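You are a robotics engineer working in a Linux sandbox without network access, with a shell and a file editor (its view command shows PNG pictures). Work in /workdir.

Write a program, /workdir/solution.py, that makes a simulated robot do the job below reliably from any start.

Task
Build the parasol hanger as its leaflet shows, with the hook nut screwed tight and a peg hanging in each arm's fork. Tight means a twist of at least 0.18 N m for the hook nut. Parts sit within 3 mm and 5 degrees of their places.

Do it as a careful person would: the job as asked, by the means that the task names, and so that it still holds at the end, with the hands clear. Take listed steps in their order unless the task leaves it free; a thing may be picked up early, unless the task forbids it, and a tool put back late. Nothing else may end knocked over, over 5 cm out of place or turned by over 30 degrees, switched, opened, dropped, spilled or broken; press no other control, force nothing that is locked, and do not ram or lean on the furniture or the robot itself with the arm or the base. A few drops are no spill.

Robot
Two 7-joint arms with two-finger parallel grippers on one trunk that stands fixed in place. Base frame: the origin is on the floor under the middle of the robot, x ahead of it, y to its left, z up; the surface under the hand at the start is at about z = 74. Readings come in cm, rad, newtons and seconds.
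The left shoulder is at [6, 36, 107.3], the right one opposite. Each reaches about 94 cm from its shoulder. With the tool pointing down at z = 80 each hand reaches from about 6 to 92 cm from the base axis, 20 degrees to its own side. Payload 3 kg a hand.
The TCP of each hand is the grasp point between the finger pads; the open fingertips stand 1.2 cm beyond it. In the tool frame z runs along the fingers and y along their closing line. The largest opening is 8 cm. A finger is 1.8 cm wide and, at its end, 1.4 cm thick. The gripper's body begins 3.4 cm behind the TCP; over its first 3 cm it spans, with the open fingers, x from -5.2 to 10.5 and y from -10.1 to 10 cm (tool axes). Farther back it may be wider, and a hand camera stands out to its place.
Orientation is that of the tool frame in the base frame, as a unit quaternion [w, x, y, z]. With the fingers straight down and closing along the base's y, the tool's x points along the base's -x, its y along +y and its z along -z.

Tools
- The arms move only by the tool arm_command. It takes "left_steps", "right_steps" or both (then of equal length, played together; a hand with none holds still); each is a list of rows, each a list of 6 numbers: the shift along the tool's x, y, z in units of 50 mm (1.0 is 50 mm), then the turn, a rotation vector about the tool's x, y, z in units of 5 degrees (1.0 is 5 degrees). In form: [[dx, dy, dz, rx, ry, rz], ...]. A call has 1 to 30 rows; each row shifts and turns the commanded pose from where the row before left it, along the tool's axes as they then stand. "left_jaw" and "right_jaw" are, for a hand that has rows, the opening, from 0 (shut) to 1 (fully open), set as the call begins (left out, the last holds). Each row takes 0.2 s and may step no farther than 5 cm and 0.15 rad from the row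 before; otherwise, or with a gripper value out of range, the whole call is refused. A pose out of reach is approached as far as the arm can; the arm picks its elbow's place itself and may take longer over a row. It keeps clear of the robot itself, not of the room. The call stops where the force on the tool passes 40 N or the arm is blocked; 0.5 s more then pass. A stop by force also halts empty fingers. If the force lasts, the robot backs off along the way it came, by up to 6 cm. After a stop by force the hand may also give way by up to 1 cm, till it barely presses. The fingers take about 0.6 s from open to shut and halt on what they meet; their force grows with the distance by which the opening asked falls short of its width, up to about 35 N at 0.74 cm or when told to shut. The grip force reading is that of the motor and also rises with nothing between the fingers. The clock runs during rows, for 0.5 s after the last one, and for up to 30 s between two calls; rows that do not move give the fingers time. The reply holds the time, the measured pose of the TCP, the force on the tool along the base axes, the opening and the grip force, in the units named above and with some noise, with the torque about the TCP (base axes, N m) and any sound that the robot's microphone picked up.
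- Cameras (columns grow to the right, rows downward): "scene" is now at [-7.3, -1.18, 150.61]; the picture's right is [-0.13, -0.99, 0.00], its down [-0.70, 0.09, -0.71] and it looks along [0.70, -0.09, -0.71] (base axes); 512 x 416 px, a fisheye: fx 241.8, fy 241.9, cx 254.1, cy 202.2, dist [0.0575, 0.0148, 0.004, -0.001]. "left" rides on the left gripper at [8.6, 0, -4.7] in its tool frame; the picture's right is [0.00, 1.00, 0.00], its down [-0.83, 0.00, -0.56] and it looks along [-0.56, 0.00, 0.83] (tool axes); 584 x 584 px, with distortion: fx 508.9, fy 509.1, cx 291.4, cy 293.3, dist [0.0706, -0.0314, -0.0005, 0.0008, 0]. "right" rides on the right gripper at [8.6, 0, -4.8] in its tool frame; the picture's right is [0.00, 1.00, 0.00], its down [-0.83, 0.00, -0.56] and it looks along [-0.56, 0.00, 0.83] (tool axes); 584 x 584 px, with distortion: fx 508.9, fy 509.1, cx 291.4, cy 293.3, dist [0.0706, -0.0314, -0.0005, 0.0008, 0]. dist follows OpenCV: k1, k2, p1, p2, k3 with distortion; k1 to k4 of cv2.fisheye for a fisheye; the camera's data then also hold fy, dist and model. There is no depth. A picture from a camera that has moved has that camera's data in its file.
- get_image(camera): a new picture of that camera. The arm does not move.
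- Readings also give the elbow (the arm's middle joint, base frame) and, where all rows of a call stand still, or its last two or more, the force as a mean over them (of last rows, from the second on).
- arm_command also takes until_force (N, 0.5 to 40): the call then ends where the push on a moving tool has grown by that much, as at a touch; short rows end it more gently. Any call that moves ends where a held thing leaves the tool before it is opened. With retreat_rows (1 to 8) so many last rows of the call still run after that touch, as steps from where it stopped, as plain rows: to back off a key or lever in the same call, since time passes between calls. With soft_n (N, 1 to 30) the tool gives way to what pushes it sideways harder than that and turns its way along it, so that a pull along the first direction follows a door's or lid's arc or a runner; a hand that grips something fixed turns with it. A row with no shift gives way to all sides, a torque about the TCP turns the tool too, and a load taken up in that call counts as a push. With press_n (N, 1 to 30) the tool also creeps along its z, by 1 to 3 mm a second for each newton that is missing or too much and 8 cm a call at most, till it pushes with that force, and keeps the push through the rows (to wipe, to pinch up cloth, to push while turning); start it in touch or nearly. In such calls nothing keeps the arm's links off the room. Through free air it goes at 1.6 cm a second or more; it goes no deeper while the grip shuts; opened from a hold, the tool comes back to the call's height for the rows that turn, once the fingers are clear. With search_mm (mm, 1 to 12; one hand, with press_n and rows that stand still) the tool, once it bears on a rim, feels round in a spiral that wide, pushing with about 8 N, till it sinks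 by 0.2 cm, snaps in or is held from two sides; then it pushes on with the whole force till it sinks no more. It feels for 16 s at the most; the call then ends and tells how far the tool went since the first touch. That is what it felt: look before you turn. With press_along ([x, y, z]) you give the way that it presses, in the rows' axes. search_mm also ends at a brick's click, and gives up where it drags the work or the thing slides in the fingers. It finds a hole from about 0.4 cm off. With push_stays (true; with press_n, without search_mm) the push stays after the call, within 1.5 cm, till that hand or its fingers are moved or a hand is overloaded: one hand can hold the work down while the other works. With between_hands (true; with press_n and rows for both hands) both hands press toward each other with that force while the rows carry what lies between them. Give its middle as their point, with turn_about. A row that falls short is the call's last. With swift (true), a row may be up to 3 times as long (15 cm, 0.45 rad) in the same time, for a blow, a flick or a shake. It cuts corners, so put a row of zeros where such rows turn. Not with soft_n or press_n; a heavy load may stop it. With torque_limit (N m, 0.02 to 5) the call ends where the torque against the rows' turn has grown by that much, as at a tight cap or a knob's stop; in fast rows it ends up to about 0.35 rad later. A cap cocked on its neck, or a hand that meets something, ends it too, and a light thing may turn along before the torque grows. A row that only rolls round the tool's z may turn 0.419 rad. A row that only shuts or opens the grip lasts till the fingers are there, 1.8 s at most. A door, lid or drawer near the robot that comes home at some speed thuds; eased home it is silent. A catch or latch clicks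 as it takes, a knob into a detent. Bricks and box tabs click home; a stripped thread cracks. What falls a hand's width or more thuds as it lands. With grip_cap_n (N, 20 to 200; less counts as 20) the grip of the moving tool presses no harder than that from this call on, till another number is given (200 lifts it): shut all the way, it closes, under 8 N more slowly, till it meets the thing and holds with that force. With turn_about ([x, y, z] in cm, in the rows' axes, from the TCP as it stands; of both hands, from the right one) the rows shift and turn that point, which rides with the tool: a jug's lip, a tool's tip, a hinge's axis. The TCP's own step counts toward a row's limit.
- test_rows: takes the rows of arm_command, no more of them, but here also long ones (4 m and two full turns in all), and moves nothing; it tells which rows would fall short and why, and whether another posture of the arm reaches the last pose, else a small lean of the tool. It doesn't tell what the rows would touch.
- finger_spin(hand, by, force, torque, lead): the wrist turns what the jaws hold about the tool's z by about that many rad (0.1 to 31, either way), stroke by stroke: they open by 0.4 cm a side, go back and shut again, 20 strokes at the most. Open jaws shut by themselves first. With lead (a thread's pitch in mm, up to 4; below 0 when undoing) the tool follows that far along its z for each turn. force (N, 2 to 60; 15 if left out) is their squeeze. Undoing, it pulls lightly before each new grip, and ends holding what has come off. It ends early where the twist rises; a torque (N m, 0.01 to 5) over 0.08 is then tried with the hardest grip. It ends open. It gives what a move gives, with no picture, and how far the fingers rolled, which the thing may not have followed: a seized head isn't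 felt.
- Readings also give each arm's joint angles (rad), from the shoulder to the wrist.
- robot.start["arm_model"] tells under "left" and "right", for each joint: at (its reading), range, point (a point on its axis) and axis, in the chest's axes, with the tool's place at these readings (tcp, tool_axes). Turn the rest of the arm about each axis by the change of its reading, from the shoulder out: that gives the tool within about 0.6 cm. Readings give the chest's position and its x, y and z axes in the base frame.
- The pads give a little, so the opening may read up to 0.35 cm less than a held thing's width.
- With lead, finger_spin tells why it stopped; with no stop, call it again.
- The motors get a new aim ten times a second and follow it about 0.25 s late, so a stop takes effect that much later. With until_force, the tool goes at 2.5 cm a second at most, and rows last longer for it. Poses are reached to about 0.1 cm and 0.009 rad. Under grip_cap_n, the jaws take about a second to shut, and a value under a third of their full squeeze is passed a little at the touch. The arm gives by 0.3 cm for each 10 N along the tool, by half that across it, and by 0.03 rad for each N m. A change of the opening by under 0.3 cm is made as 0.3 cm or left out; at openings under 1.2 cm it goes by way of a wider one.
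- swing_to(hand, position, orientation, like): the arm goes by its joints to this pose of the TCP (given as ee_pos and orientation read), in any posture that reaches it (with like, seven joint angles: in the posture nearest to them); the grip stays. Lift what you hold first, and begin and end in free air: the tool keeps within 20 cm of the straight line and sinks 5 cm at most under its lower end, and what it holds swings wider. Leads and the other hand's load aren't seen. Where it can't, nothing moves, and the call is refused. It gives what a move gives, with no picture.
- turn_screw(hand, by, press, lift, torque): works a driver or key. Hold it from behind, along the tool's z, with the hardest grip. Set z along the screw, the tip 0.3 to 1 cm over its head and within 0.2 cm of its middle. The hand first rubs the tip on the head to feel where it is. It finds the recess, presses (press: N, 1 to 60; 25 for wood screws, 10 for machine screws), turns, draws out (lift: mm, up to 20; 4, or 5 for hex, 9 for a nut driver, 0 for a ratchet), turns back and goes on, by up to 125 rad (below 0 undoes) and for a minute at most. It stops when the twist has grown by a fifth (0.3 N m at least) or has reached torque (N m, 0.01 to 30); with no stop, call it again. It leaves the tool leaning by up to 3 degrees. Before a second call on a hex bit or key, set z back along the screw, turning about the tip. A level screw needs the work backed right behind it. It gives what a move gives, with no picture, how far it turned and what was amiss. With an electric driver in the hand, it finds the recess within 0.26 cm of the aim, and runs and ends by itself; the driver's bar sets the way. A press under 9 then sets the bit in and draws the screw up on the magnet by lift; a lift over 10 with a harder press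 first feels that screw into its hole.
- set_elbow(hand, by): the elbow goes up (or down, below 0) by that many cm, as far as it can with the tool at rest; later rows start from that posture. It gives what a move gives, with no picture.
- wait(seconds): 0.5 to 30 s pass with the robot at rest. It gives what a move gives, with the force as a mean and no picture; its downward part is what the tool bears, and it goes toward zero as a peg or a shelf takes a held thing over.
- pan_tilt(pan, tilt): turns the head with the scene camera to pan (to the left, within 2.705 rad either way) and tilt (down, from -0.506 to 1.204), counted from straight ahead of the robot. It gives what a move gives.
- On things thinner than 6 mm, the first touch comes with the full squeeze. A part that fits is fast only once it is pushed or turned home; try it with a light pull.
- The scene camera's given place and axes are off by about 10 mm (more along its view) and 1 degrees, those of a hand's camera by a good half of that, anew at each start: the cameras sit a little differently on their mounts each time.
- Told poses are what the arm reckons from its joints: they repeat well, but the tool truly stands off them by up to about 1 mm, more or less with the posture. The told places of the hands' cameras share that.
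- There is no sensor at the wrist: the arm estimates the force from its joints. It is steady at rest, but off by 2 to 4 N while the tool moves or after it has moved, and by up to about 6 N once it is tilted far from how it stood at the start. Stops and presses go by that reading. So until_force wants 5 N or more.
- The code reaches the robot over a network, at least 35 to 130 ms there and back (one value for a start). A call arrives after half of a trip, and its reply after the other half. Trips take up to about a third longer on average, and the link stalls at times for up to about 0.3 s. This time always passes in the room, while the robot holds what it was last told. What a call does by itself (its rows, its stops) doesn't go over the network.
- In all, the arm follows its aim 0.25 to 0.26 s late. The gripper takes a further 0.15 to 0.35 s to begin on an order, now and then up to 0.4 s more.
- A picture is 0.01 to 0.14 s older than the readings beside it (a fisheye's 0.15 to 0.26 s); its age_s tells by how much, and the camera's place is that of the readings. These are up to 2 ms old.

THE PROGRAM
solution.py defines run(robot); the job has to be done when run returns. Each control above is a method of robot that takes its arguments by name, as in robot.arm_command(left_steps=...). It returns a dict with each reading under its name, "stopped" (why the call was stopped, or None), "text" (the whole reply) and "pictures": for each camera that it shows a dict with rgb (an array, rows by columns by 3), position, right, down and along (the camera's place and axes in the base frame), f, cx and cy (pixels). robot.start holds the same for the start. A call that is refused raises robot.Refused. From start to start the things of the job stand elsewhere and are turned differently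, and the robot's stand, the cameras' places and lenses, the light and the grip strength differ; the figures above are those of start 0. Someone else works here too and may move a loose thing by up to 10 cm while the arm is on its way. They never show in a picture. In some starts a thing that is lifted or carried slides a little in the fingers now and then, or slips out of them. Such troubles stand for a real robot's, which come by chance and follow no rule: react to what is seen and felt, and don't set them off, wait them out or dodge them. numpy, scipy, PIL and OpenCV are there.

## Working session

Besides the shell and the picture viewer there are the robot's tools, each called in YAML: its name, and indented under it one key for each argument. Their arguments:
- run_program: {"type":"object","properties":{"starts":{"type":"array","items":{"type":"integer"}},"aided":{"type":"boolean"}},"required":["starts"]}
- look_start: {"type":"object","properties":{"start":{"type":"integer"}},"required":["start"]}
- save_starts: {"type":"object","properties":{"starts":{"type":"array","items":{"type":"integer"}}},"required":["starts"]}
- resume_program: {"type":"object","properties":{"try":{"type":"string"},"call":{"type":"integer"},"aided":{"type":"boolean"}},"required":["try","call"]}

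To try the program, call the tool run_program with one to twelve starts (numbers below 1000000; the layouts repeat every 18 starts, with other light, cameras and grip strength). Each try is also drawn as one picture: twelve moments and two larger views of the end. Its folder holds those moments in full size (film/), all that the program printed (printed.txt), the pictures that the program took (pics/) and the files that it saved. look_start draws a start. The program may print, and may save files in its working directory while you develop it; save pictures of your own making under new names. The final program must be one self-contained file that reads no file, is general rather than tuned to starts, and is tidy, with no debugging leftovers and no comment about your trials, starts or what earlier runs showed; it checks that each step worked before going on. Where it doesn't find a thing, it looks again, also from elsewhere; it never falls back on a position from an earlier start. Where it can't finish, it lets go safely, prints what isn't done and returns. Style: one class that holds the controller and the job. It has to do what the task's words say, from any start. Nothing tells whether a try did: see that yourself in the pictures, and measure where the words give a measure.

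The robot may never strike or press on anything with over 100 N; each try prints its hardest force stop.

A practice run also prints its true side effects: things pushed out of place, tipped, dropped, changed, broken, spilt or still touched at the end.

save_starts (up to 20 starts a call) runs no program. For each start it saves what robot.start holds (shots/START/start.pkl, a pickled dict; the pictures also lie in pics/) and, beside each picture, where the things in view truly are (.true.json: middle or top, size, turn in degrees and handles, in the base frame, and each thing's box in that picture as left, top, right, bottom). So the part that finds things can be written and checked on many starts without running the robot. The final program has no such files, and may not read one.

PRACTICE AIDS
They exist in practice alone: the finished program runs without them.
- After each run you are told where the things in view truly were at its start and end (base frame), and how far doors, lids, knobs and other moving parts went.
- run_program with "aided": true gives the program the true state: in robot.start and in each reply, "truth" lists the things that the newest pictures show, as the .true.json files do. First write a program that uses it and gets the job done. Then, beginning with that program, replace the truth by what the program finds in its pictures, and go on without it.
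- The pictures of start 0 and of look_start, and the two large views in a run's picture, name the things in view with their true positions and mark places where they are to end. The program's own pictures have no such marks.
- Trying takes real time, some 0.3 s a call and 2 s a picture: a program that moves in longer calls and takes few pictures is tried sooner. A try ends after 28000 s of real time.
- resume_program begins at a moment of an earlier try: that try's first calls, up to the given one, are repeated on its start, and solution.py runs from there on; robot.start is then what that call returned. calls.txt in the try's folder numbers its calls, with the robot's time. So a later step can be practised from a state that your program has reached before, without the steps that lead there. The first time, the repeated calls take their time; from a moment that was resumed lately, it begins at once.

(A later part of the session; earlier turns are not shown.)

run_program:
  starts: [72,81,82,84,92,93,97,106]
  aided: true

```text
start 72: the program ran to its end; ended at 1977 s after 1001 calls; force stops 0; side effects: none; picture: runs/029_start72/film.png
truly, at the start (base frame, cm): parasol post middle [81.0, 14.7, 83.1], turned 162.0 degrees; parasol hub middle [91.7, 27.9, 75.2], turned 66.0 degrees; locking disc middle [71.0, 12.8, 74.4], turned -88.0 degrees; parasol arm middle [45.0, -9.4, 75.1], turned 142.0 degrees; hanging peg middle [77.4, -18.1, 78.6], turned -119.0 degrees; parasol arm middle [56.5, 20.6, 75.9], turned 89.0 degrees; hanging peg middle [75.3, -21.7, 78.6], turned -119.0 degrees; parasol arm middle [70.1, 14.5, 76.2], turned -73.0 degrees; hanging peg middle [73.3, -25.4, 78.6], turned -119.0 degrees; parasol arm middle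 [45.7, 6.3, 75.1], turned -73.0 degrees; hanging peg middle [71.3, -29.1, 78.6], turned -119.0 degrees; parasol arm middle [33.6, -19.1, 75.1], turned -98.0 degrees; hanging peg middle [81.2, -20.2, 78.6], turned -119.0 degrees; parasol arm middle [69.3, -51.9, 75.1], turned -62.0 degrees; hanging peg middle [79.2, -23.9, 78.6], turned -119.0 degrees; parasol arm middle [41.7, -27.9, 75.1], turned 56.0 degrees
truly, at the end (base frame, cm): parasol post middle [66.0, -4.0, 84.3], turned 178.0 degrees; parasol hub middle [66.0, -4.0, 90.2], turned -90.0 degrees; locking disc middle [65.9, -4.0, 91.8], turned -65.0 degrees; parasol arm middle [72.2, 2.0, 90.5], turned 44.0 degrees; hanging peg middle [56.0, 6.0, 88.9], turned 134.0 degrees; parasol arm middle [71.9, -10.2, 90.5], turned -47.0 degrees; hanging peg middle [75.8, -14.4, 88.9], turned 134.0 degrees; parasol arm middle [59.9, -10.0, 90.5], turned -136.0 degrees; hanging peg middle [80.4, -4.3, 88.9], turned 179.0 degrees; parasol arm middle [65.8, -12.6, 90.5], turned -92.0 degrees; hanging peg middle [55.8, -14.0, 88.9], turned -136.0 degrees; parasol arm middle [59.9, 2.1, 90.5], turned 135.0 degrees; hanging peg middle [65.6, -18.4, 88.9], turned 89.0 degrees; parasol arm middle [66.1, 4.6, 90.5], turned 89.0 degrees; hanging peg middle [76.4, 6.0, 88.9], turned -135.0 degrees; parasol arm middle [74.6, -4.2, 90.5], turned -1.0 degrees

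start 81: the program ran to its end; ended at 1888 s after 965 calls; force stops 0; side effects: none; picture: runs/029_start81/film.png
truly, at the start (base frame, cm): parasol post middle [80.7, 28.2, 83.1], turned -111.0 degrees; parasol hub middle [70.9, 23.6, 75.2], turned 33.0 degrees; locking disc middle [88.0, 37.7, 74.4], turned -145.0 degrees; parasol arm middle [60.6, 35.5, 75.9], turned 176.0 degrees; hanging peg middle [72.4, -9.5, 78.6], turned -80.0 degrees; parasol arm middle [61.4, 42.2, 75.1], turned -176.0 degrees; hanging peg middle [73.1, -13.6, 78.6], turned -80.0 degrees; parasol arm middle [80.4, 5.4, 75.1], turned -94.0 degrees; hanging peg middle [73.8, -17.8, 78.6], turned -80.0 degrees; parasol arm middle [36.2, 34.0, 75.1], turned 118.0 degrees; hanging peg middle [74.5, -21.9, 78.6], turned -80.0 degrees; parasol arm middle [52.8, -23.5, 75.9], turned -85.0 degrees; hanging peg middle [76.7, -8.7, 78.6], turned -80.0 degrees; parasol arm middle [44.4, 15.5, 75.1], turned 162.0 degrees; hanging peg middle [77.4, -12.9, 78.6], turned -80.0 degrees; parasol arm middle [76.6, 9.8, 75.1], turned -92.0 degrees
truly, at the end (base frame, cm): parasol hub middle [66.0, 6.0, 90.2], turned 91.0 degrees; locking disc middle [66.0, 6.0, 91.8], turned -15.0 degrees; parasol arm middle [66.1, -2.5, 90.5], turned -90.0 degrees; hanging peg middle [80.3, 6.2, 88.9], turned 0.0 degrees; parasol arm middle [74.6, 6.1, 90.5], turned 1.0 degrees; hanging peg middle [55.9, 16.1, 88.9], turned -45.0 degrees; parasol arm middle [66.0, 14.6, 90.5], turned 90.0 degrees; hanging peg middle [66.1, -8.3, 88.9], turned -90.0 degrees; parasol arm middle [59.9, 12.0, 90.5], turned 135.0 degrees; hanging peg middle [76.3, -4.1, 88.9], turned 136.0 degrees; parasol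 arm middle [72.1, 12.1, 90.5], turned 45.0 degrees; hanging peg middle [51.8, 5.9, 88.9], turned 179.0 degrees; parasol arm middle [60.0, -0.1, 90.5], turned -134.0 degrees; hanging peg middle [56.2, -4.1, 88.9], turned -135.0 degrees; parasol arm middle [57.5, 6.0, 90.5], turned -180.0 degrees; hanging peg middle [66.0, 20.1, 88.9], turned -90.0 degrees

start 82: the program ran to its end; ended at 1685 s after 893 calls; force stops 0; side effects: none; picture: runs/029_start82/film.png
truly, at the start (base frame, cm): parasol post middle [73.0, 24.6, 83.1], turned -42.0 degrees; parasol hub middle [37.3, 18.5, 75.2], turned -90.0 degrees; locking disc middle [76.2, 6.1, 74.4], turned 83.0 degrees; parasol arm middle [37.6, 34.6, 75.1], turned 10.0 degrees; hanging peg middle [68.2, -17.9, 78.6], turned -71.0 degrees; parasol arm middle [45.5, 27.9, 75.4], turned -178.0 degrees; hanging peg middle [69.6, -21.9, 78.6], turned -71.0 degrees; parasol arm middle [82.2, 31.5, 75.1], turned 15.0 degrees; hanging peg middle [70.9, -25.8, 78.6], turned -71.0 degrees; parasol arm middle [37.2, 3.8, 75.1], turned -100.0 degrees; hanging peg middle [72.3, -29.8, 78.6], turned -71.0 degrees; parasol arm middle [42.8, 6.4, 75.1], turned -96.0 degrees; hanging peg middle [72.4, -16.5, 78.6], turned -71.0 degrees; parasol arm middle [47.2, -24.3, 75.9], turned 111.0 degrees; hanging peg middle [73.7, -20.4, 78.6], turned -71.0 degrees; parasol arm middle [47.4, -15.9, 75.9], turned -67.0 degrees
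truly, at the end (base frame, cm): parasol hub middle [61.0, 6.0, 90.2], turned -90.0 degrees; locking disc middle [61.0, 6.0, 91.8], turned -141.0 degrees; parasol arm middle [67.1, 12.1, 90.5], turned 45.0 degrees; hanging peg middle [50.8, -3.7, 88.9], turned -136.0 degrees; parasol arm middle [61.1, 14.6, 90.5], turned 89.0 degrees; hanging peg middle [61.2, 20.3, 88.9], turned -91.0 degrees; parasol arm middle [69.6, 5.9, 90.5], turned -1.0 degrees; hanging peg middle [71.4, -4.2, 88.9], turned 157.0 degrees; parasol arm middle [52.5, 6.2, 90.5], turned 179.0 degrees; hanging peg middle [46.9, 6.2, 88.9], turned -1.0 degrees; parasol arm middle [54.9, 0.1, 90.5], turned -136.0 degrees; hanging peg middle [75.3, 5.8, 88.9], turned 0.0 degrees; parasol arm middle [55.0, 12.2, 90.5], turned 134.0 degrees; hanging peg middle [71.1, 16.2, 88.9], turned -136.0 degrees; parasol arm middle [61.0, -2.5, 90.5], turned -90.0 degrees; hanging peg middle [61.1, -8.1, 88.9], turned 89.0 degrees

start 84: the program ran to its end; ended at 1842 s after 974 calls; force stops 0; side effects: none; picture: runs/029_start84/film.png
truly, at the start (base frame, cm): parasol post middle [79.4, 35.1, 83.1], turned -17.0 degrees; parasol hub middle [75.1, -10.6, 75.2], turned -89.0 degrees; locking disc middle [62.8, 28.9, 74.4], turned 150.0 degrees; parasol arm middle [46.0, 12.1, 75.9], turned 105.0 degrees; hanging peg middle [67.3, -24.8, 78.6], turned -102.0 degrees; parasol arm middle [37.1, -1.0, 75.1], turned -27.0 degrees; hanging peg middle [66.4, -28.9, 78.6], turned -102.0 degrees; parasol arm middle [55.4, 25.8, 75.9], turned 52.0 degrees; hanging peg middle [65.5, -33.0, 78.6], turned -102.0 degrees; parasol arm middle [58.3, 11.6, 75.4], turned -6.0 degrees; hanging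 peg middle [64.6, -37.1, 78.6], turned -102.0 degrees; parasol arm middle [35.2, -38.9, 75.1], turned -9.0 degrees; hanging peg middle [71.6, -25.7, 78.6], turned -102.0 degrees; parasol arm middle [78.3, -31.4, 75.1], turned 82.0 degrees; hanging peg middle [70.7, -29.8, 78.6], turned -102.0 degrees; parasol arm middle [53.4, -37.6, 75.9], turned -85.0 degrees
truly, at the end (base frame, cm): parasol post middle [61.0, -9.0, 84.3], turned -180.0 degrees; parasol hub middle [61.0, -9.0, 90.2], turned 90.0 degrees; locking disc middle [61.0, -9.0, 91.8], turned -39.0 degrees; parasol arm middle [61.3, -0.5, 90.5], turned 88.0 degrees; hanging peg middle [61.1, -23.1, 88.9], turned 89.0 degrees; parasol arm middle [55.1, -2.9, 90.5], turned 134.0 degrees; hanging peg middle [51.0, -19.0, 88.9], turned 44.0 degrees; parasol arm middle [69.6, -9.0, 90.5], turned 1.0 degrees; hanging peg middle [51.1, 1.3, 88.9], turned 134.0 degrees; parasol arm middle [61.1, -17.6, 90.5], turned -90.0 degrees; hanging peg middle [61.5, 5.1, 88.9], turned -92.0 degrees; parasol arm middle [54.9, -15.0, 90.5], turned -135.0 degrees; hanging peg middle [71.2, -19.1, 88.9], turned -45.0 degrees; parasol arm middle [67.1, -15.1, 90.5], turned -45.0 degrees; hanging peg middle [75.3, -8.9, 88.9], turned 180.0 degrees; parasol arm middle [52.5, -8.9, 90.5], turned 179.0 degrees

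start 92: the program ran to its end; ended at 2088 s after 1053 calls; force stops 0; side effects: none; picture: runs/029_start92/film.png
truly, at the start (base frame, cm): parasol post middle [74.3, 32.9, 83.9], turned 103.0 degrees; parasol hub middle [84.2, 28.6, 75.2], turned -103.0 degrees; locking disc middle [73.4, 16.9, 74.4], turned -179.0 degrees; parasol arm middle [39.0, 22.2, 75.1], turned 13.0 degrees; hanging peg middle [73.5, -15.7, 78.6], turned -97.0 degrees; parasol arm middle [38.8, 7.1, 75.1], turned 150.0 degrees; hanging peg middle [73.1, -19.9, 78.6], turned -97.0 degrees; parasol arm middle [75.8, 8.5, 74.7], turned -113.0 degrees; hanging peg middle [72.6, -24.1, 78.6], turned -97.0 degrees; parasol arm middle [62.1, 31.2, 75.1], turned -79.0 degrees; hanging peg middle [72.1, -28.2, 78.6], turned -97.0 degrees; parasol arm middle [38.7, -1.3, 75.1], turned -7.0 degrees; hanging peg middle [77.9, -16.2, 78.6], turned -97.0 degrees; parasol arm middle [40.3, -25.5, 74.7], turned -114.0 degrees; hanging peg middle [77.4, -20.4, 78.6], turned -97.0 degrees; parasol arm middle [54.1, -24.0, 75.9], turned -84.0 degrees
truly, at the end (base frame, cm): parasol post middle [61.2, 0.7, 84.3], turned 86.0 degrees; parasol hub middle [61.2, 0.6, 90.2], turned -4.0 degrees; locking disc middle [61.2, 0.6, 91.8], turned 132.0 degrees; parasol arm middle [69.7, -0.1, 90.5], turned -6.0 degrees; hanging peg middle [69.8, -10.5, 88.9], turned -51.0 degrees; parasol arm middle [67.7, 6.2, 90.5], turned 40.0 degrees; hanging peg middle [62.2, 14.7, 88.9], turned 86.0 degrees; parasol arm middle [60.5, -7.9, 90.5], turned -95.0 degrees; hanging peg middle [51.7, 11.3, 88.9], turned -49.0 degrees; parasol arm middle [66.5, -6.1, 90.5], turned -52.0 degrees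; hanging peg middle [46.9, 1.6, 88.9], turned -4.0 degrees; parasol arm middle [55.5, 7.1, 90.5], turned 132.0 degrees; hanging peg middle [60.0, -13.8, 88.9], turned -94.0 degrees; parasol arm middle [54.7, -5.0, 90.5], turned -139.0 degrees; hanging peg middle [75.3, -0.7, 88.9], turned 175.0 degrees; parasol arm middle [52.6, 1.2, 90.5], turned 176.0 degrees

start 93: the program ran to its end; ended at 1980 s after 1002 calls; force stops 0; side effects: none; picture: runs/029_start93/film.png
truly, at the start (base frame, cm): parasol post middle [73.6, 37.1, 83.1], turned -153.0 degrees; parasol hub middle [50.3, 14.2, 75.2], turned -150.0 degrees; locking disc middle [85.1, -0.5, 74.4], turned -133.0 degrees; parasol arm middle [88.0, 3.9, 75.1], turned -74.0 degrees; hanging peg middle [77.0, -21.4, 78.6], turned -89.0 degrees; parasol arm middle [90.3, 25.8, 75.1], turned 105.0 degrees; hanging peg middle [77.0, -25.6, 78.6], turned -89.0 degrees; parasol arm middle [66.6, 8.5, 75.1], turned 172.0 degrees; hanging peg middle [77.1, -29.8, 78.6], turned -89.0 degrees; parasol arm middle [79.7, 17.6, 75.1], turned -150.0 degrees; hanging peg middle [77.1, -34.0, 78.6], turned -89.0 degrees; parasol arm middle [70.4, -37.3, 75.9], turned -105.0 degrees; hanging peg middle [81.4, -21.4, 78.6], turned -89.0 degrees; parasol arm middle [62.9, -32.1, 75.9], turned -89.0 degrees; hanging peg middle [81.4, -25.6, 78.6], turned -89.0 degrees; parasol arm middle [48.0, 0.7, 75.1], turned 20.0 degrees
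truly, at the end (base frame, cm): parasol post middle [71.0, -4.0, 84.3], turned 180.0 degrees; parasol hub middle [71.0, -4.0, 90.2], turned -1.0 degrees; locking disc middle [71.0, -4.1, 91.8], turned 73.0 degrees; parasol arm middle [76.9, -10.3, 90.5], turned -47.0 degrees; hanging peg middle [85.1, -4.6, 88.9], turned -2.0 degrees; parasol arm middle [71.2, 4.5, 90.5], turned 88.0 degrees; hanging peg middle [70.5, -18.3, 88.9], turned -91.0 degrees; parasol arm middle [65.0, 2.1, 90.5], turned 134.0 degrees; hanging peg middle [60.7, -13.9, 88.9], turned -137.0 degrees; parasol arm middle [79.5, -4.4, 90.5], turned -2.0 degrees; hanging peg middle [61.2, 6.1, 88.9], turned 134.0 degrees; parasol arm middle [70.7, -12.6, 90.5], turned -92.0 degrees; hanging peg middle [81.4, 5.8, 88.9], turned -137.0 degrees; parasol arm middle [62.4, -3.9, 90.5], turned 179.0 degrees; hanging peg middle [80.7, -14.4, 88.9], turned 133.0 degrees; parasol arm middle [77.2, 1.9, 90.5], turned 43.0 degrees

start 97: the program ran to its end; ended at 2193 s after 1097 calls; force stops 0; side effects: none; picture: runs/029_start97/film.png
truly, at the start (base frame, cm): parasol post middle [76.4, 18.7, 83.1], turned -77.0 degrees; parasol hub middle [55.2, 42.2, 75.2], turned 6.0 degrees; locking disc middle [84.2, 22.6, 74.4], turned -66.0 degrees; parasol arm middle [52.5, 5.2, 75.1], turned -100.0 degrees; hanging peg middle [72.7, -16.9, 78.6], turned -89.0 degrees; parasol arm middle [48.6, 26.3, 75.9], turned 68.0 degrees; hanging peg middle [72.7, -21.1, 78.6], turned -89.0 degrees; parasol arm middle [68.5, 13.0, 75.1], turned 176.0 degrees; hanging peg middle [72.8, -25.3, 78.6], turned -89.0 degrees; parasol arm middle [55.3, 23.6, 75.9], turned 68.0 degrees;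 hanging peg middle [72.8, -29.5, 78.6], turned -89.0 degrees; parasol arm middle [44.0, -26.3, 75.1], turned 59.0 degrees; hanging peg middle [77.1, -16.8, 78.6], turned -89.0 degrees; parasol arm middle [77.6, -37.1, 75.1], turned -172.0 degrees; hanging peg middle [77.1, -21.0, 78.6], turned -89.0 degrees; parasol arm middle [42.2, 5.8, 75.1], turned -77.0 degrees
truly, at the end (base frame, cm): parasol post middle [66.0, 1.0, 84.3], turned -91.0 degrees; parasol hub middle [66.0, 1.0, 90.2], turned 179.0 degrees; locking disc middle [66.0, 1.0, 91.8], turned 33.0 degrees; parasol arm middle [72.3, 6.8, 90.5], turned 43.0 degrees; hanging peg middle [76.7, 10.8, 88.9], turned -137.0 degrees; parasol arm middle [66.4, 9.6, 90.5], turned 87.0 degrees; hanging peg middle [51.7, 1.4, 88.9], turned -1.0 degrees; parasol arm middle [59.8, -4.9, 90.5], turned -137.0 degrees; hanging peg middle [55.6, -8.8, 88.9], turned -136.0 degrees; parasol arm middle [71.9, -5.3, 90.5], turned -48.0 degrees; hanging peg middle [56.1, 11.3, 88.9], turned -52.0 degrees; parasol arm middle [74.6, 0.8, 90.5], turned -2.0 degrees; hanging peg middle [75.7, -9.5, 88.9], turned -46.0 degrees; parasol arm middle [57.4, 1.2, 90.5], turned 178.0 degrees; hanging peg middle [66.7, 15.3, 88.9], turned 92.0 degrees; parasol arm middle [65.7, -7.6, 90.5], turned -92.0 degrees

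start 106: the program ran to its end; ended at 689 s after 269 calls; force stops 0; side effects: pa post is still touched; picture: runs/029_start106/film.png
truly, at the start (base frame, cm): parasol post middle [73.7, 30.1, 83.1], turned -20.0 degrees; parasol hub middle [66.0, 45.5, 75.2], turned 7.0 degrees; locking disc middle [71.1, 21.0, 74.4], turned -94.0 degrees; parasol arm middle [33.4, 13.6, 75.1], turned 118.0 degrees; hanging peg middle [76.7, -8.4, 78.6], turned -94.0 degrees; parasol arm middle [80.5, 9.6, 75.1], turned -68.0 degrees; hanging peg middle [76.4, -12.6, 78.6], turned -94.0 degrees; parasol arm middle [54.4, 38.9, 75.6], turned 93.0 degrees; hanging peg middle [76.1, -16.8, 78.6], turned -94.0 degrees; parasol arm middle [46.6, 9.7, 75.1], turned -122.0 degrees; hanging peg middle [75.9, -21.0, 78.6], turned -94.0 degrees; parasol arm middle [43.9, -6.5, 75.1], turned 126.0 degrees; hanging peg middle [81.1, -8.7, 78.6], turned -94.0 degrees; parasol arm middle [61.2, -8.7, 75.9], turned 154.0 degrees; hanging peg middle [80.8, -12.9, 78.6], turned -94.0 degrees; parasol arm middle [68.6, -21.1, 75.9], turned -109.0 degrees
truly, at the end (base frame, cm): parasol post middle [74.1, 30.2, 83.1], turned -19.0 degrees; parasol hub middle [66.0, 45.5, 75.2], turned 7.0 degrees; locking disc middle [33.3, 1.0, 74.4], turned -141.0 degrees; parasol arm middle [33.4, 13.6, 75.1], turned 118.0 degrees; hanging peg middle [55.2, -35.0, 77.8], turned 135.0 degrees; parasol arm middle [32.7, -14.5, 74.7], turned 140.0 degrees; hanging peg middle [76.4, -12.6, 78.6], turned -94.0 degrees; parasol arm middle [54.4, 38.9, 75.6], turned 93.0 degrees; hanging peg middle [76.1, -16.8, 78.6], turned -94.0 degrees; parasol arm middle [41.7, 16.5, 75.1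], turned 90.0 degrees; hanging peg middle [75.9, -21.0, 78.6], turned -94.0 degrees; parasol arm middle [43.9, -6.5, 75.1], turned 126.0 degrees; hanging peg middle [81.1, -8.7, 78.6], turned -94.0 degrees; parasol arm middle [39.1, -10.7, 75.1], turned -45.0 degrees; parasol arm middle [47.2, 27.3, 75.1], turned -90.0 degrees; parasol arm middle [41.8, -22.9, 75.1], turned -177.0 degrees
KeyboardInterrupt
```

```bash
cd /workdir; for r in 72 81 82 84 92 93 97 106; do echo "== $r"; grep -E '!!!|^END|Error' runs/029_start$r/log.txt | cut -c1-120; done
```

```text
== 72
!!! Mishap: the hub is not where it was
!!! Mishap: the nut needs another grip than was planned
!!! Mishap: the nut needs another grip than was planned
!!! Mishap: the nut is not where it was
!!! Mishap: the nut cannot be passed to the other hand
END real 2703 cpu 542
== 81
!!! Mishap: the hub is not where it was
!!! Mishap: the arm needs another grip than was planned
END real 2643 cpu 507
== 82
!!! Mishap: the arm needs another grip than was planned
!!! Mishap: the arm was missed by the fingers
END real 2415 cpu 425
== 84
!!! Mishap: the hub was missed by the fingers
!!! Mishap: the nut needs another grip than was planned
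END real 2521 cpu 459
== 92
!!! Mishap: the arm was missed by the fingers
!!! Mishap: the arm is not where it was
END real 2993 cpu 633
== 93
!!! Mishap: the arm was missed by the fingers
!!! Mishap: the nut does not come tight
END real 2817 cpu 533
== 97
!!! Mishap: the arm needs another grip than was planned
!!! Mishap: the arm needs another grip than was planned
!!! Mishap: the arm was missed by the fingers
!!! Mishap: the arm was missed by the fingers
!!! Mishap: the arm needs another grip than was planned
!!! Mishap: the disc slipped out of the left hand
END real 2974 cpu 654
== 106
!!! Mishap: the arm did not stay where it was put
!!! Mishap: the left hand met something on its way in
!!! Mishap: the left hand met something on its way in
!!! Mishap: the left hand met something on its way in
!!! Mishap: the left hand met something on its way in
!!! Mishap: the left hand met something on its way in
    raise RuntimeError(f"the {hand.name} hand met something on its way in")
RuntimeError: the left hand met something on its way in
END real 1488 cpu 425
```

View /workdir/runs/029_start106/film.png

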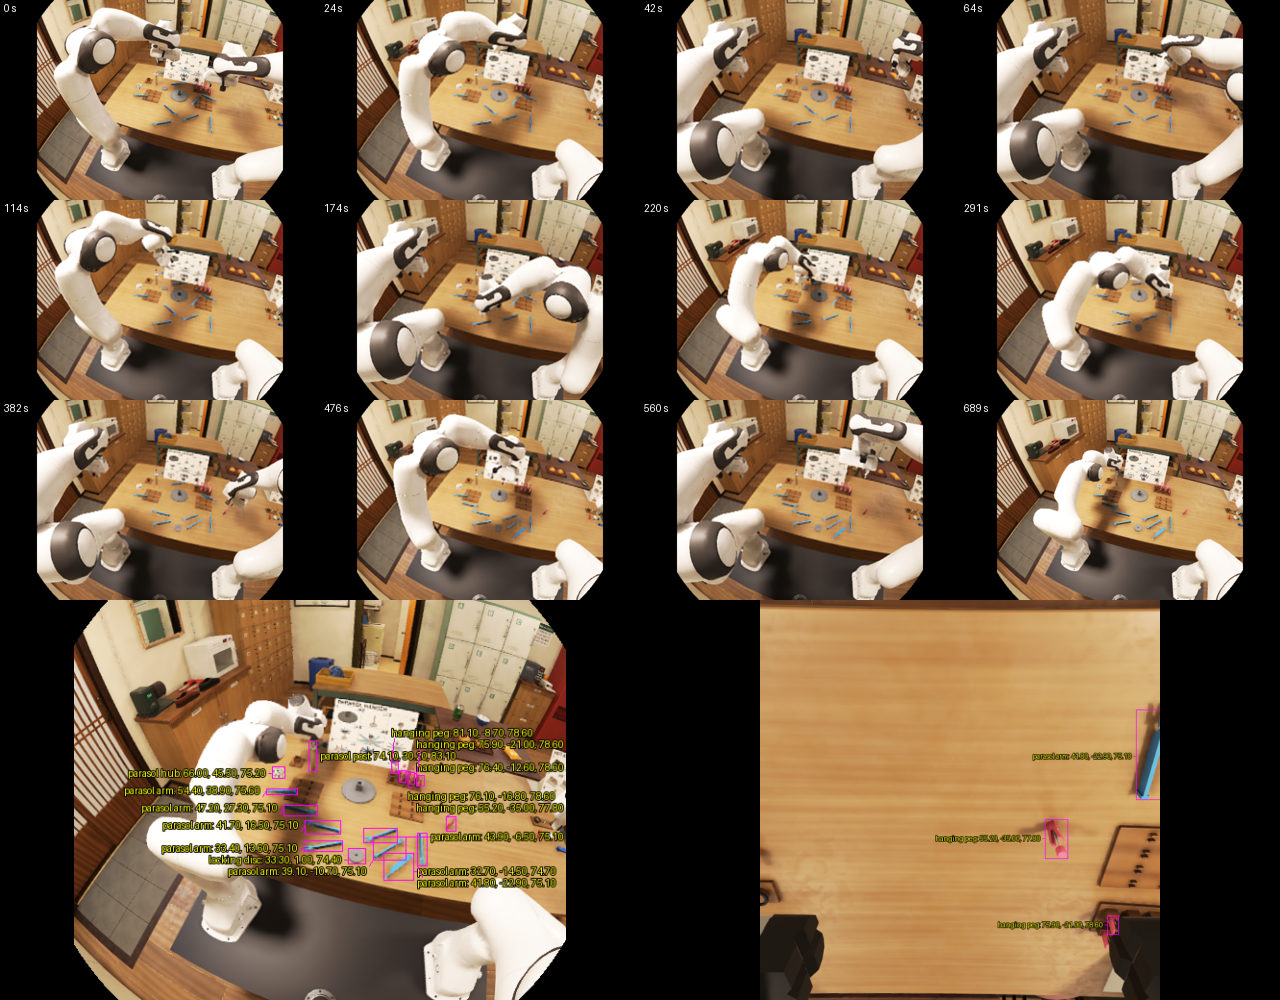

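```bash
cd /workdir; ls runs | tail -12; wc -l src/*.py; dev/lg 029_start106 225 275 230
```

```text
026_start88
026_start91
027_start74
028_start91
029_start106
029_start72
029_start81
029_start82
029_start84
029_start92
029_start93
029_start97
   84 src/00_head.py
   90 src/10_solids.py
   56 src/20_parts.py
  210 src/30_vision.py
  114 src/35_search.py
  116 src/38_kinds.py
   70 src/40_limbs.py
  157 src/45_room.py
  925 src/60_builder.py
 1822 total
 #239 527.9 swing r [44.2, -11.84, 117.35] F [0.5, 2.7, -0.7] Tz 0.1 w 8.0 dq 0.15
> take_stock (10)
 STOCK table 74.03 leaflet[86.20 5.74 74.04|-0.0 0.0 -0.7] foot[66.06 6.14 74.13|-0.0 0.2 0.3] arm[48.95 -22.36 74.03|0.5 0.2 -176.5] arm[34.18 -5.61 74.09|-1.0 0.5 -44.6] arm[48.13 -12.13 74.00|2.9 -0.8 126.2] arm[38.93 -18.10 74
CHECKPOINT 241
> clear_way
> restage (1)
 = direct_plan (1) -> None 0.1s
 = passing_plan (1) -> None 0.5s
 = direct_plan (1) -> None 0.1s
 = passing_plan (1) -> None 0.2s
 = direct_plan (1) -> plan(nut[94.10 28.98 75.72|-98.2 -4.7 5.1] left [0.10 -1.20 6.68|-90.0 0.0 -31.3] cost 29.8 None) 0.2s
 #244 583.1 swing r [28.05, -49.96, 116.01] F [-0.3, 0.7, -1.4] Tz 0.0 w 8.0 dq 0.00
> grasp left nut[94.10 28.98 75.72|-98.2 -4.7 5.1] grip[0.10 -1.20 6.68|-90.0 0.0 -31.3] [0.00 0.00 7.00|0.0 0.0 0.0]
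 #245 583.9 l 1 {'left_jaw': np.float64(1.0)} [28.01, 50.02, 116.0] F [-0.2, 0.2, -1.2] Tz 0.03 w 8.0 
 #248 590.0 swing l [93.33, 38.73, 87.01] F [-1.6, 0.9, 1.3] Tz 0.16 w 8.0 dq 0.06
 #249 591.8 l 9 {'uf': 10} [93.92, 38.64, 86.49] F [0.0, 0.4, -0.4] Tz 0.08 w 8.0 stopped in row 7 (left hand): the arm was blocked (forearm on something outside); the commanded pose is now the measured one the left forearm leant 
!!! Mishap: the left hand met something on its way in
CHECKPOINT 249
> clear_way
> restage (1)
 = direct_plan (1) -> None 0.1s
 = passing_plan (1) -> None 0.4s
 = direct_plan (1) -> None 0.1s
 = passing_plan (1) -> None 0.1s
 = direct_plan (1) -> plan(nut[94.10 28.98 75.72|-98.2 -4.7 5.1] left [0.10 -1.20 6.68|-90.0 0.0 -31.3] cost 33.8 None) 0.2s
> grasp left nut[94.10 28.98 75.72|-98.2 -4.7 5.1] grip[0.10 -1.20 6.68|-90.0 0.0 -31.3] [0.00 0.00 7.00|0.0 0.0 0.0]
 #251 611.5 l 1 {'left_jaw': np.float64(1.0)} [93.87, 38.71, 86.58] F [0.8, 0.5, 1.3] Tz -0.01 w 8.0 the left forearm leant on something, up to 6 N hardest press of base, trunk or arm so far: 45 N stops so far: 1 
 #252 612.6 l 2 [93.75, 38.75, 90.48] F [0.5, -0.8, 2.4] Tz -0.11 w 8.0 the left forearm leant on something, up to 6 N hardest press of base, trunk or arm so far: 45 N stops so far: 1 
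 #253 613.6 swing l [93.37, 38.73, 86.93] F [-1.5, 0.5, 1.2] Tz -0.03 w 8.0 hardest press of base, trunk or arm so far: 45 N stops so far: 1 dq 0.09
 #254 615.5 l 9 {'uf': 10} [93.96, 38.63, 86.81] F [-0.2, -0.6, 0.5] Tz -0.06 w 8.0 stopped in row 6 (left hand): the arm was blocked (forearm on something outside); the commanded pose is now the measured one the left forearm lean
!!! Mishap: the left hand met something on its way in
CHECKPOINT 254
> clear_way
> restage (1)
 = direct_plan (1) -> None 0.1s
 = passing_plan (1) -> None 0.5s
 = direct_plan (1) -> None 0.1s
 = passing_plan (1) -> None 0.2s
 = direct_plan (1) -> plan(nut[94.10 28.98 75.72|-98.2 -4.7 5.1] left [0.10 -1.20 6.68|-90.0 0.0 -31.3] cost 37.8 None) 0.2s
> grasp left nut[94.10 28.98 75.72|-98.2 -4.7 5.1] grip[0.10 -1.20 6.68|-90.0 0.0 -31.3] [0.00 0.00 7.00|0.0 0.0 0.0]
 #256 635.0 l 1 {'left_jaw': np.float64(1.0)} [93.94, 38.64, 86.83] F [-0.5, -0.3, 0.9] Tz -0.08 w 8.0 the left forearm leant on something, up to 9 N hardest press of base, trunk or arm so far: 45 N stops so far: 2 
 #257 636.1 l 2 [93.86, 38.64, 90.48] F [-0.8, -0.5, 0.7] Tz -0.02 w 8.0 the left forearm leant on something, up to 9 N hardest press of base, trunk or arm so far: 45 N stops so far: 2 
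 #258 637.1 swing l [93.34, 38.76, 87.0] F [-1.8, -2.0, 1.1] Tz 0.15 w 8.0 hardest press of base, trunk or arm so far: 45 N stops so far: 2 dq 0.05
 #259 639.0 l 9 {'uf': 10} [93.9, 38.75, 86.71] F [-1.5, 0.5, 2.2] Tz -0.03 w 8.0 stopped in row 7 (left hand): the arm was blocked (forearm on something outside); the commanded pose is now the measured one the left forearm leant 
!!! Mishap: the left hand met something on its way in
CHECKPOINT 259
> clear_way
> restage (1)
 = direct_plan (1) -> None 0.1s
 = passing_plan (1) -> None 0.6s
 = direct_plan (1) -> None 0.1s
 = passing_plan (1) -> None 0.2s
 = direct_plan (1) -> plan(nut[94.10 28.98 75.72|-98.2 -4.7 5.1] left [0.10 -1.20 6.68|-90.0 0.0 -31.3] cost 41.8 None) 0.3s
> grasp left nut[94.10 28.98 75.72|-98.2 -4.7 5.1] grip[0.10 -1.20 6.68|-90.0 0.0 -31.3] [0.00 0.00 7.00|0.0 0.0 0.0]
 #261 659.8 l 1 {'left_jaw': np.float64(1.0)} [93.91, 38.74, 86.72] F [-1.1, 0.5, 2.1] Tz -0.02 w 8.0 the left forearm leant on something, up to 7 N hardest press of base, trunk or arm so far: 46 N stops so far: 3 
 #262 660.9 l 2 [93.84, 38.75, 90.42] F [-1.3, 0.9, 0.0] Tz -0.07 w 8.0 the left forearm leant on something, up to 7 N hardest press of base, trunk or arm so far: 46 N stops so far: 3 
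 #263 661.8 swing l [93.33, 38.73, 87.03] F [-0.5, -0.3, 2.3] Tz 0.03 w 8.0 hardest press of base, trunk or arm so far: 46 N stops so far: 3 dq 0.08
 #264 663.5 l 9 {'uf': 10} [93.94, 38.57, 86.89] F [0.1, -0.5, 0.4] Tz -0.04 w 8.0 stopped in row 6 (left hand): the arm was blocked (forearm on something outside); the commanded pose is now the measured one the left forearm leant
!!! Mishap: the left hand met something on its way in
CHECKPOINT 264
> clear_way
> restage (1)
 = direct_plan (1) -> None 0.1s
 = passing_plan (1) -> None 0.6s
 = direct_plan (1) -> None 0.1s
 = passing_plan (1) -> None 0.2s
 = direct_plan (1) -> plan(nut[94.10 28.98 75.72|-98.2 -4.7 5.1] left [0.10 -1.20 6.68|-90.0 0.0 -31.3] cost 45.8 None) 0.2s
> grasp left nut[94.10 28.98 75.72|-98.2 -4.7 5.1] grip[0.10 -1.20 6.68|-90.0 0.0 -31.3] [0.00 0.00 7.00|0.0 0.0 0.0]
 #266 685.0 l 1 {'left_jaw': np.float64(1.0)} [93.96, 38.58, 86.9] F [0.0, -0.8, 0.5] Tz 0.0 w 8.0 the left forearm leant on something, up to 9 N hardest press of base, trunk or arm so far: 53 N stops so far: 4 
 #267 686.1 l 2 [93.87, 38.66, 90.47] F [-0.4, -0.6, 0.7] Tz -0.03 w 8.0 the left forearm leant on something, up to 9 N hardest press of base, trunk or arm so far: 53 N stops so far: 4 
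 #268 687.1 swing l [93.33, 38.72, 86.96] F [-2.4, 0.4, 0.6] Tz 0.1 w 8.0 hardest press of base, trunk or arm so far: 53 N stops so far: 4 dq 0.05
 #269 688.9 l 9 {'uf': 10} [93.93, 38.69, 86.58] F [-1.0, 0.1, 0.7] Tz 0.01 w 8.0 stopped in row 7 (left hand): the arm was blocked (forearm on something outside); the commanded pose is now the measured one the left forearm leant 
!!! Mishap: the left hand met something on its way in
Traceback (most recent call last):
 File "solution.py", line 1800, in attempt
 return action(*arguments)
 File "solution.py", line 1906, in g
 return f(self, *a, **k)
 File "solution.py", line 1793, in work
 self.clear_way()
 ~~~~~~~~~~~~~~^^
 File "solution.py", line 1875, in g
 r = f(self, *a, **k)
 File "solution.py", line 1730, in clear_way
 self.restage(picks)
 ~~~~~~~~~~~~^^^^^^^
 File "solution.py", line 1875, in g
 r = f(self, *a, **k)
 File "solution.py", line 1711, in restage
 self.set_down(self.fetch(plan, spots), spots)
 ~~~~~~~~~~^^^^^^^^^^^^^
 File "solution.py", line 1510, in fetch
 self.grasp(plan.hand, plan.thing, plan.grip, LIFT[-1])
 ~~~~~~~~~~^^^^^^^^^^^^^^^^^^^^^^^^^^^^^^^^^^^^^^^^^^^^
 File "solution.py", line 1875, in g
 r = f(self, *a, **k)
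 File "solution.py", line 1478, in grasp
 self.travel(hand, offset @ thing.pose @ grip.entry)
 ~~~~~~~~~~~^^^^^^^^^^^^^^^^^^^^^^^^^^^^^^^^^^^^^^^^
 File "solution.py", line 1072, in travel
 self.take_route(hand, goal, route or self.route(hand, goal, 2) or self.route(hand, goal, 0.8))
 ~~~~~~~~~~~~~~~^^^^^^^^^^^^^^^^^^^^^^^^^^^^^^^^^^^^^^^^^^^^^^^^^^^^^^^^^^^^^^^^^^^^^^^^^^^^^^^
 File "solution.py", line 1084, in take_route
 raise RuntimeError(f"the {hand.name} hand met something on its way in")
RuntimeError: the left hand met something on its way in

During handling of the above exception, another exception occurred:

Traceback (most recent call last):
 File "solution.py", line 1927, in run
 b = HangerBuilder(Proxy(robot)); b.robot.h = 'left'; MAIN(b)
 ~~~~^^^
 File "solution.py", line 1933, in MAIN
 def MAIN(b): b.build()
 ~~~~~~~^^
 File "solution.py", line 1808, in build
 while idle < PATIENCE and not self.attempt(self.work):
 ~~~~~~~~~~~~^^^^^^^^^^^
 File "solution.py", line 1802, in attempt
 print(f"Mishap: {mishap}")
 ~~~~~^^^^^^^^^^^^^^^^^^^^^
 File "solution.py", line 1913, in print
 if not k and len(MISHAPS) > 5 and len(set(MISHAPS[-6:])) <= 2 and STOP: raise KeyboardInterrupt
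 ^^^^^^^^^^^^^^^^^^^^^^^
KeyboardInterrupt

END real 1488 cpu 425
 leaflet[86.20 5.74 74.04|-0.0 0.0 -0.7] False False None
 foot[66.06 6.14 74.13|-0.0 0.2 0.3] False False None
 arm[48.95 -22.36 74.03|0.5 0.2 -176.5] False False None
 arm[34.18 -5.61 74.09|-1.0 0.5 -44.6] False False None
 arm[48.13 -12.13 74.00|2.9 -0.8 126.2] False False None
 arm[38.93 -18.10 74.53|-82.1 -1.6 139.9] False False None
 arm[54.68 31.82 75.70|2.7 10.3 93.2] False False None
 nut[94.10 28.98 75.72|-98.2 -4.7 5.1] False False None
 peg[55.38 -34.80 74.04|-0.2 -0.2 134.3] False False None
 peg[80.35 -21.02 74.79|0.2 -0.2 87.2] False False None
 peg[76.01 -20.78 74.78|-0.1 0.2 85.4] False False None
 peg[80.64 -16.85 74.84|0.1 -0.2 84.3] False False None
 peg[80.84 -12.69 74.93|0.4 0.2 84.1] False False None
 peg[76.25 -16.59 74.85|0.2 -0.1 85.0] False False None
 peg[76.47 -12.40 75.00|0.7 0.1 85.6] False False None
 peg[81.11 -8.46 74.85|0.5 -0.2 85.9] False False None
 disc[33.40 1.06 74.08|0.9 -0.1 11.7] False False None
 hub[65.86 45.64 74.14|0.6 2.0 6.6] False False None
 post[73.44 30.23 74.04|1.0 -0.1 68.7] False False None
```

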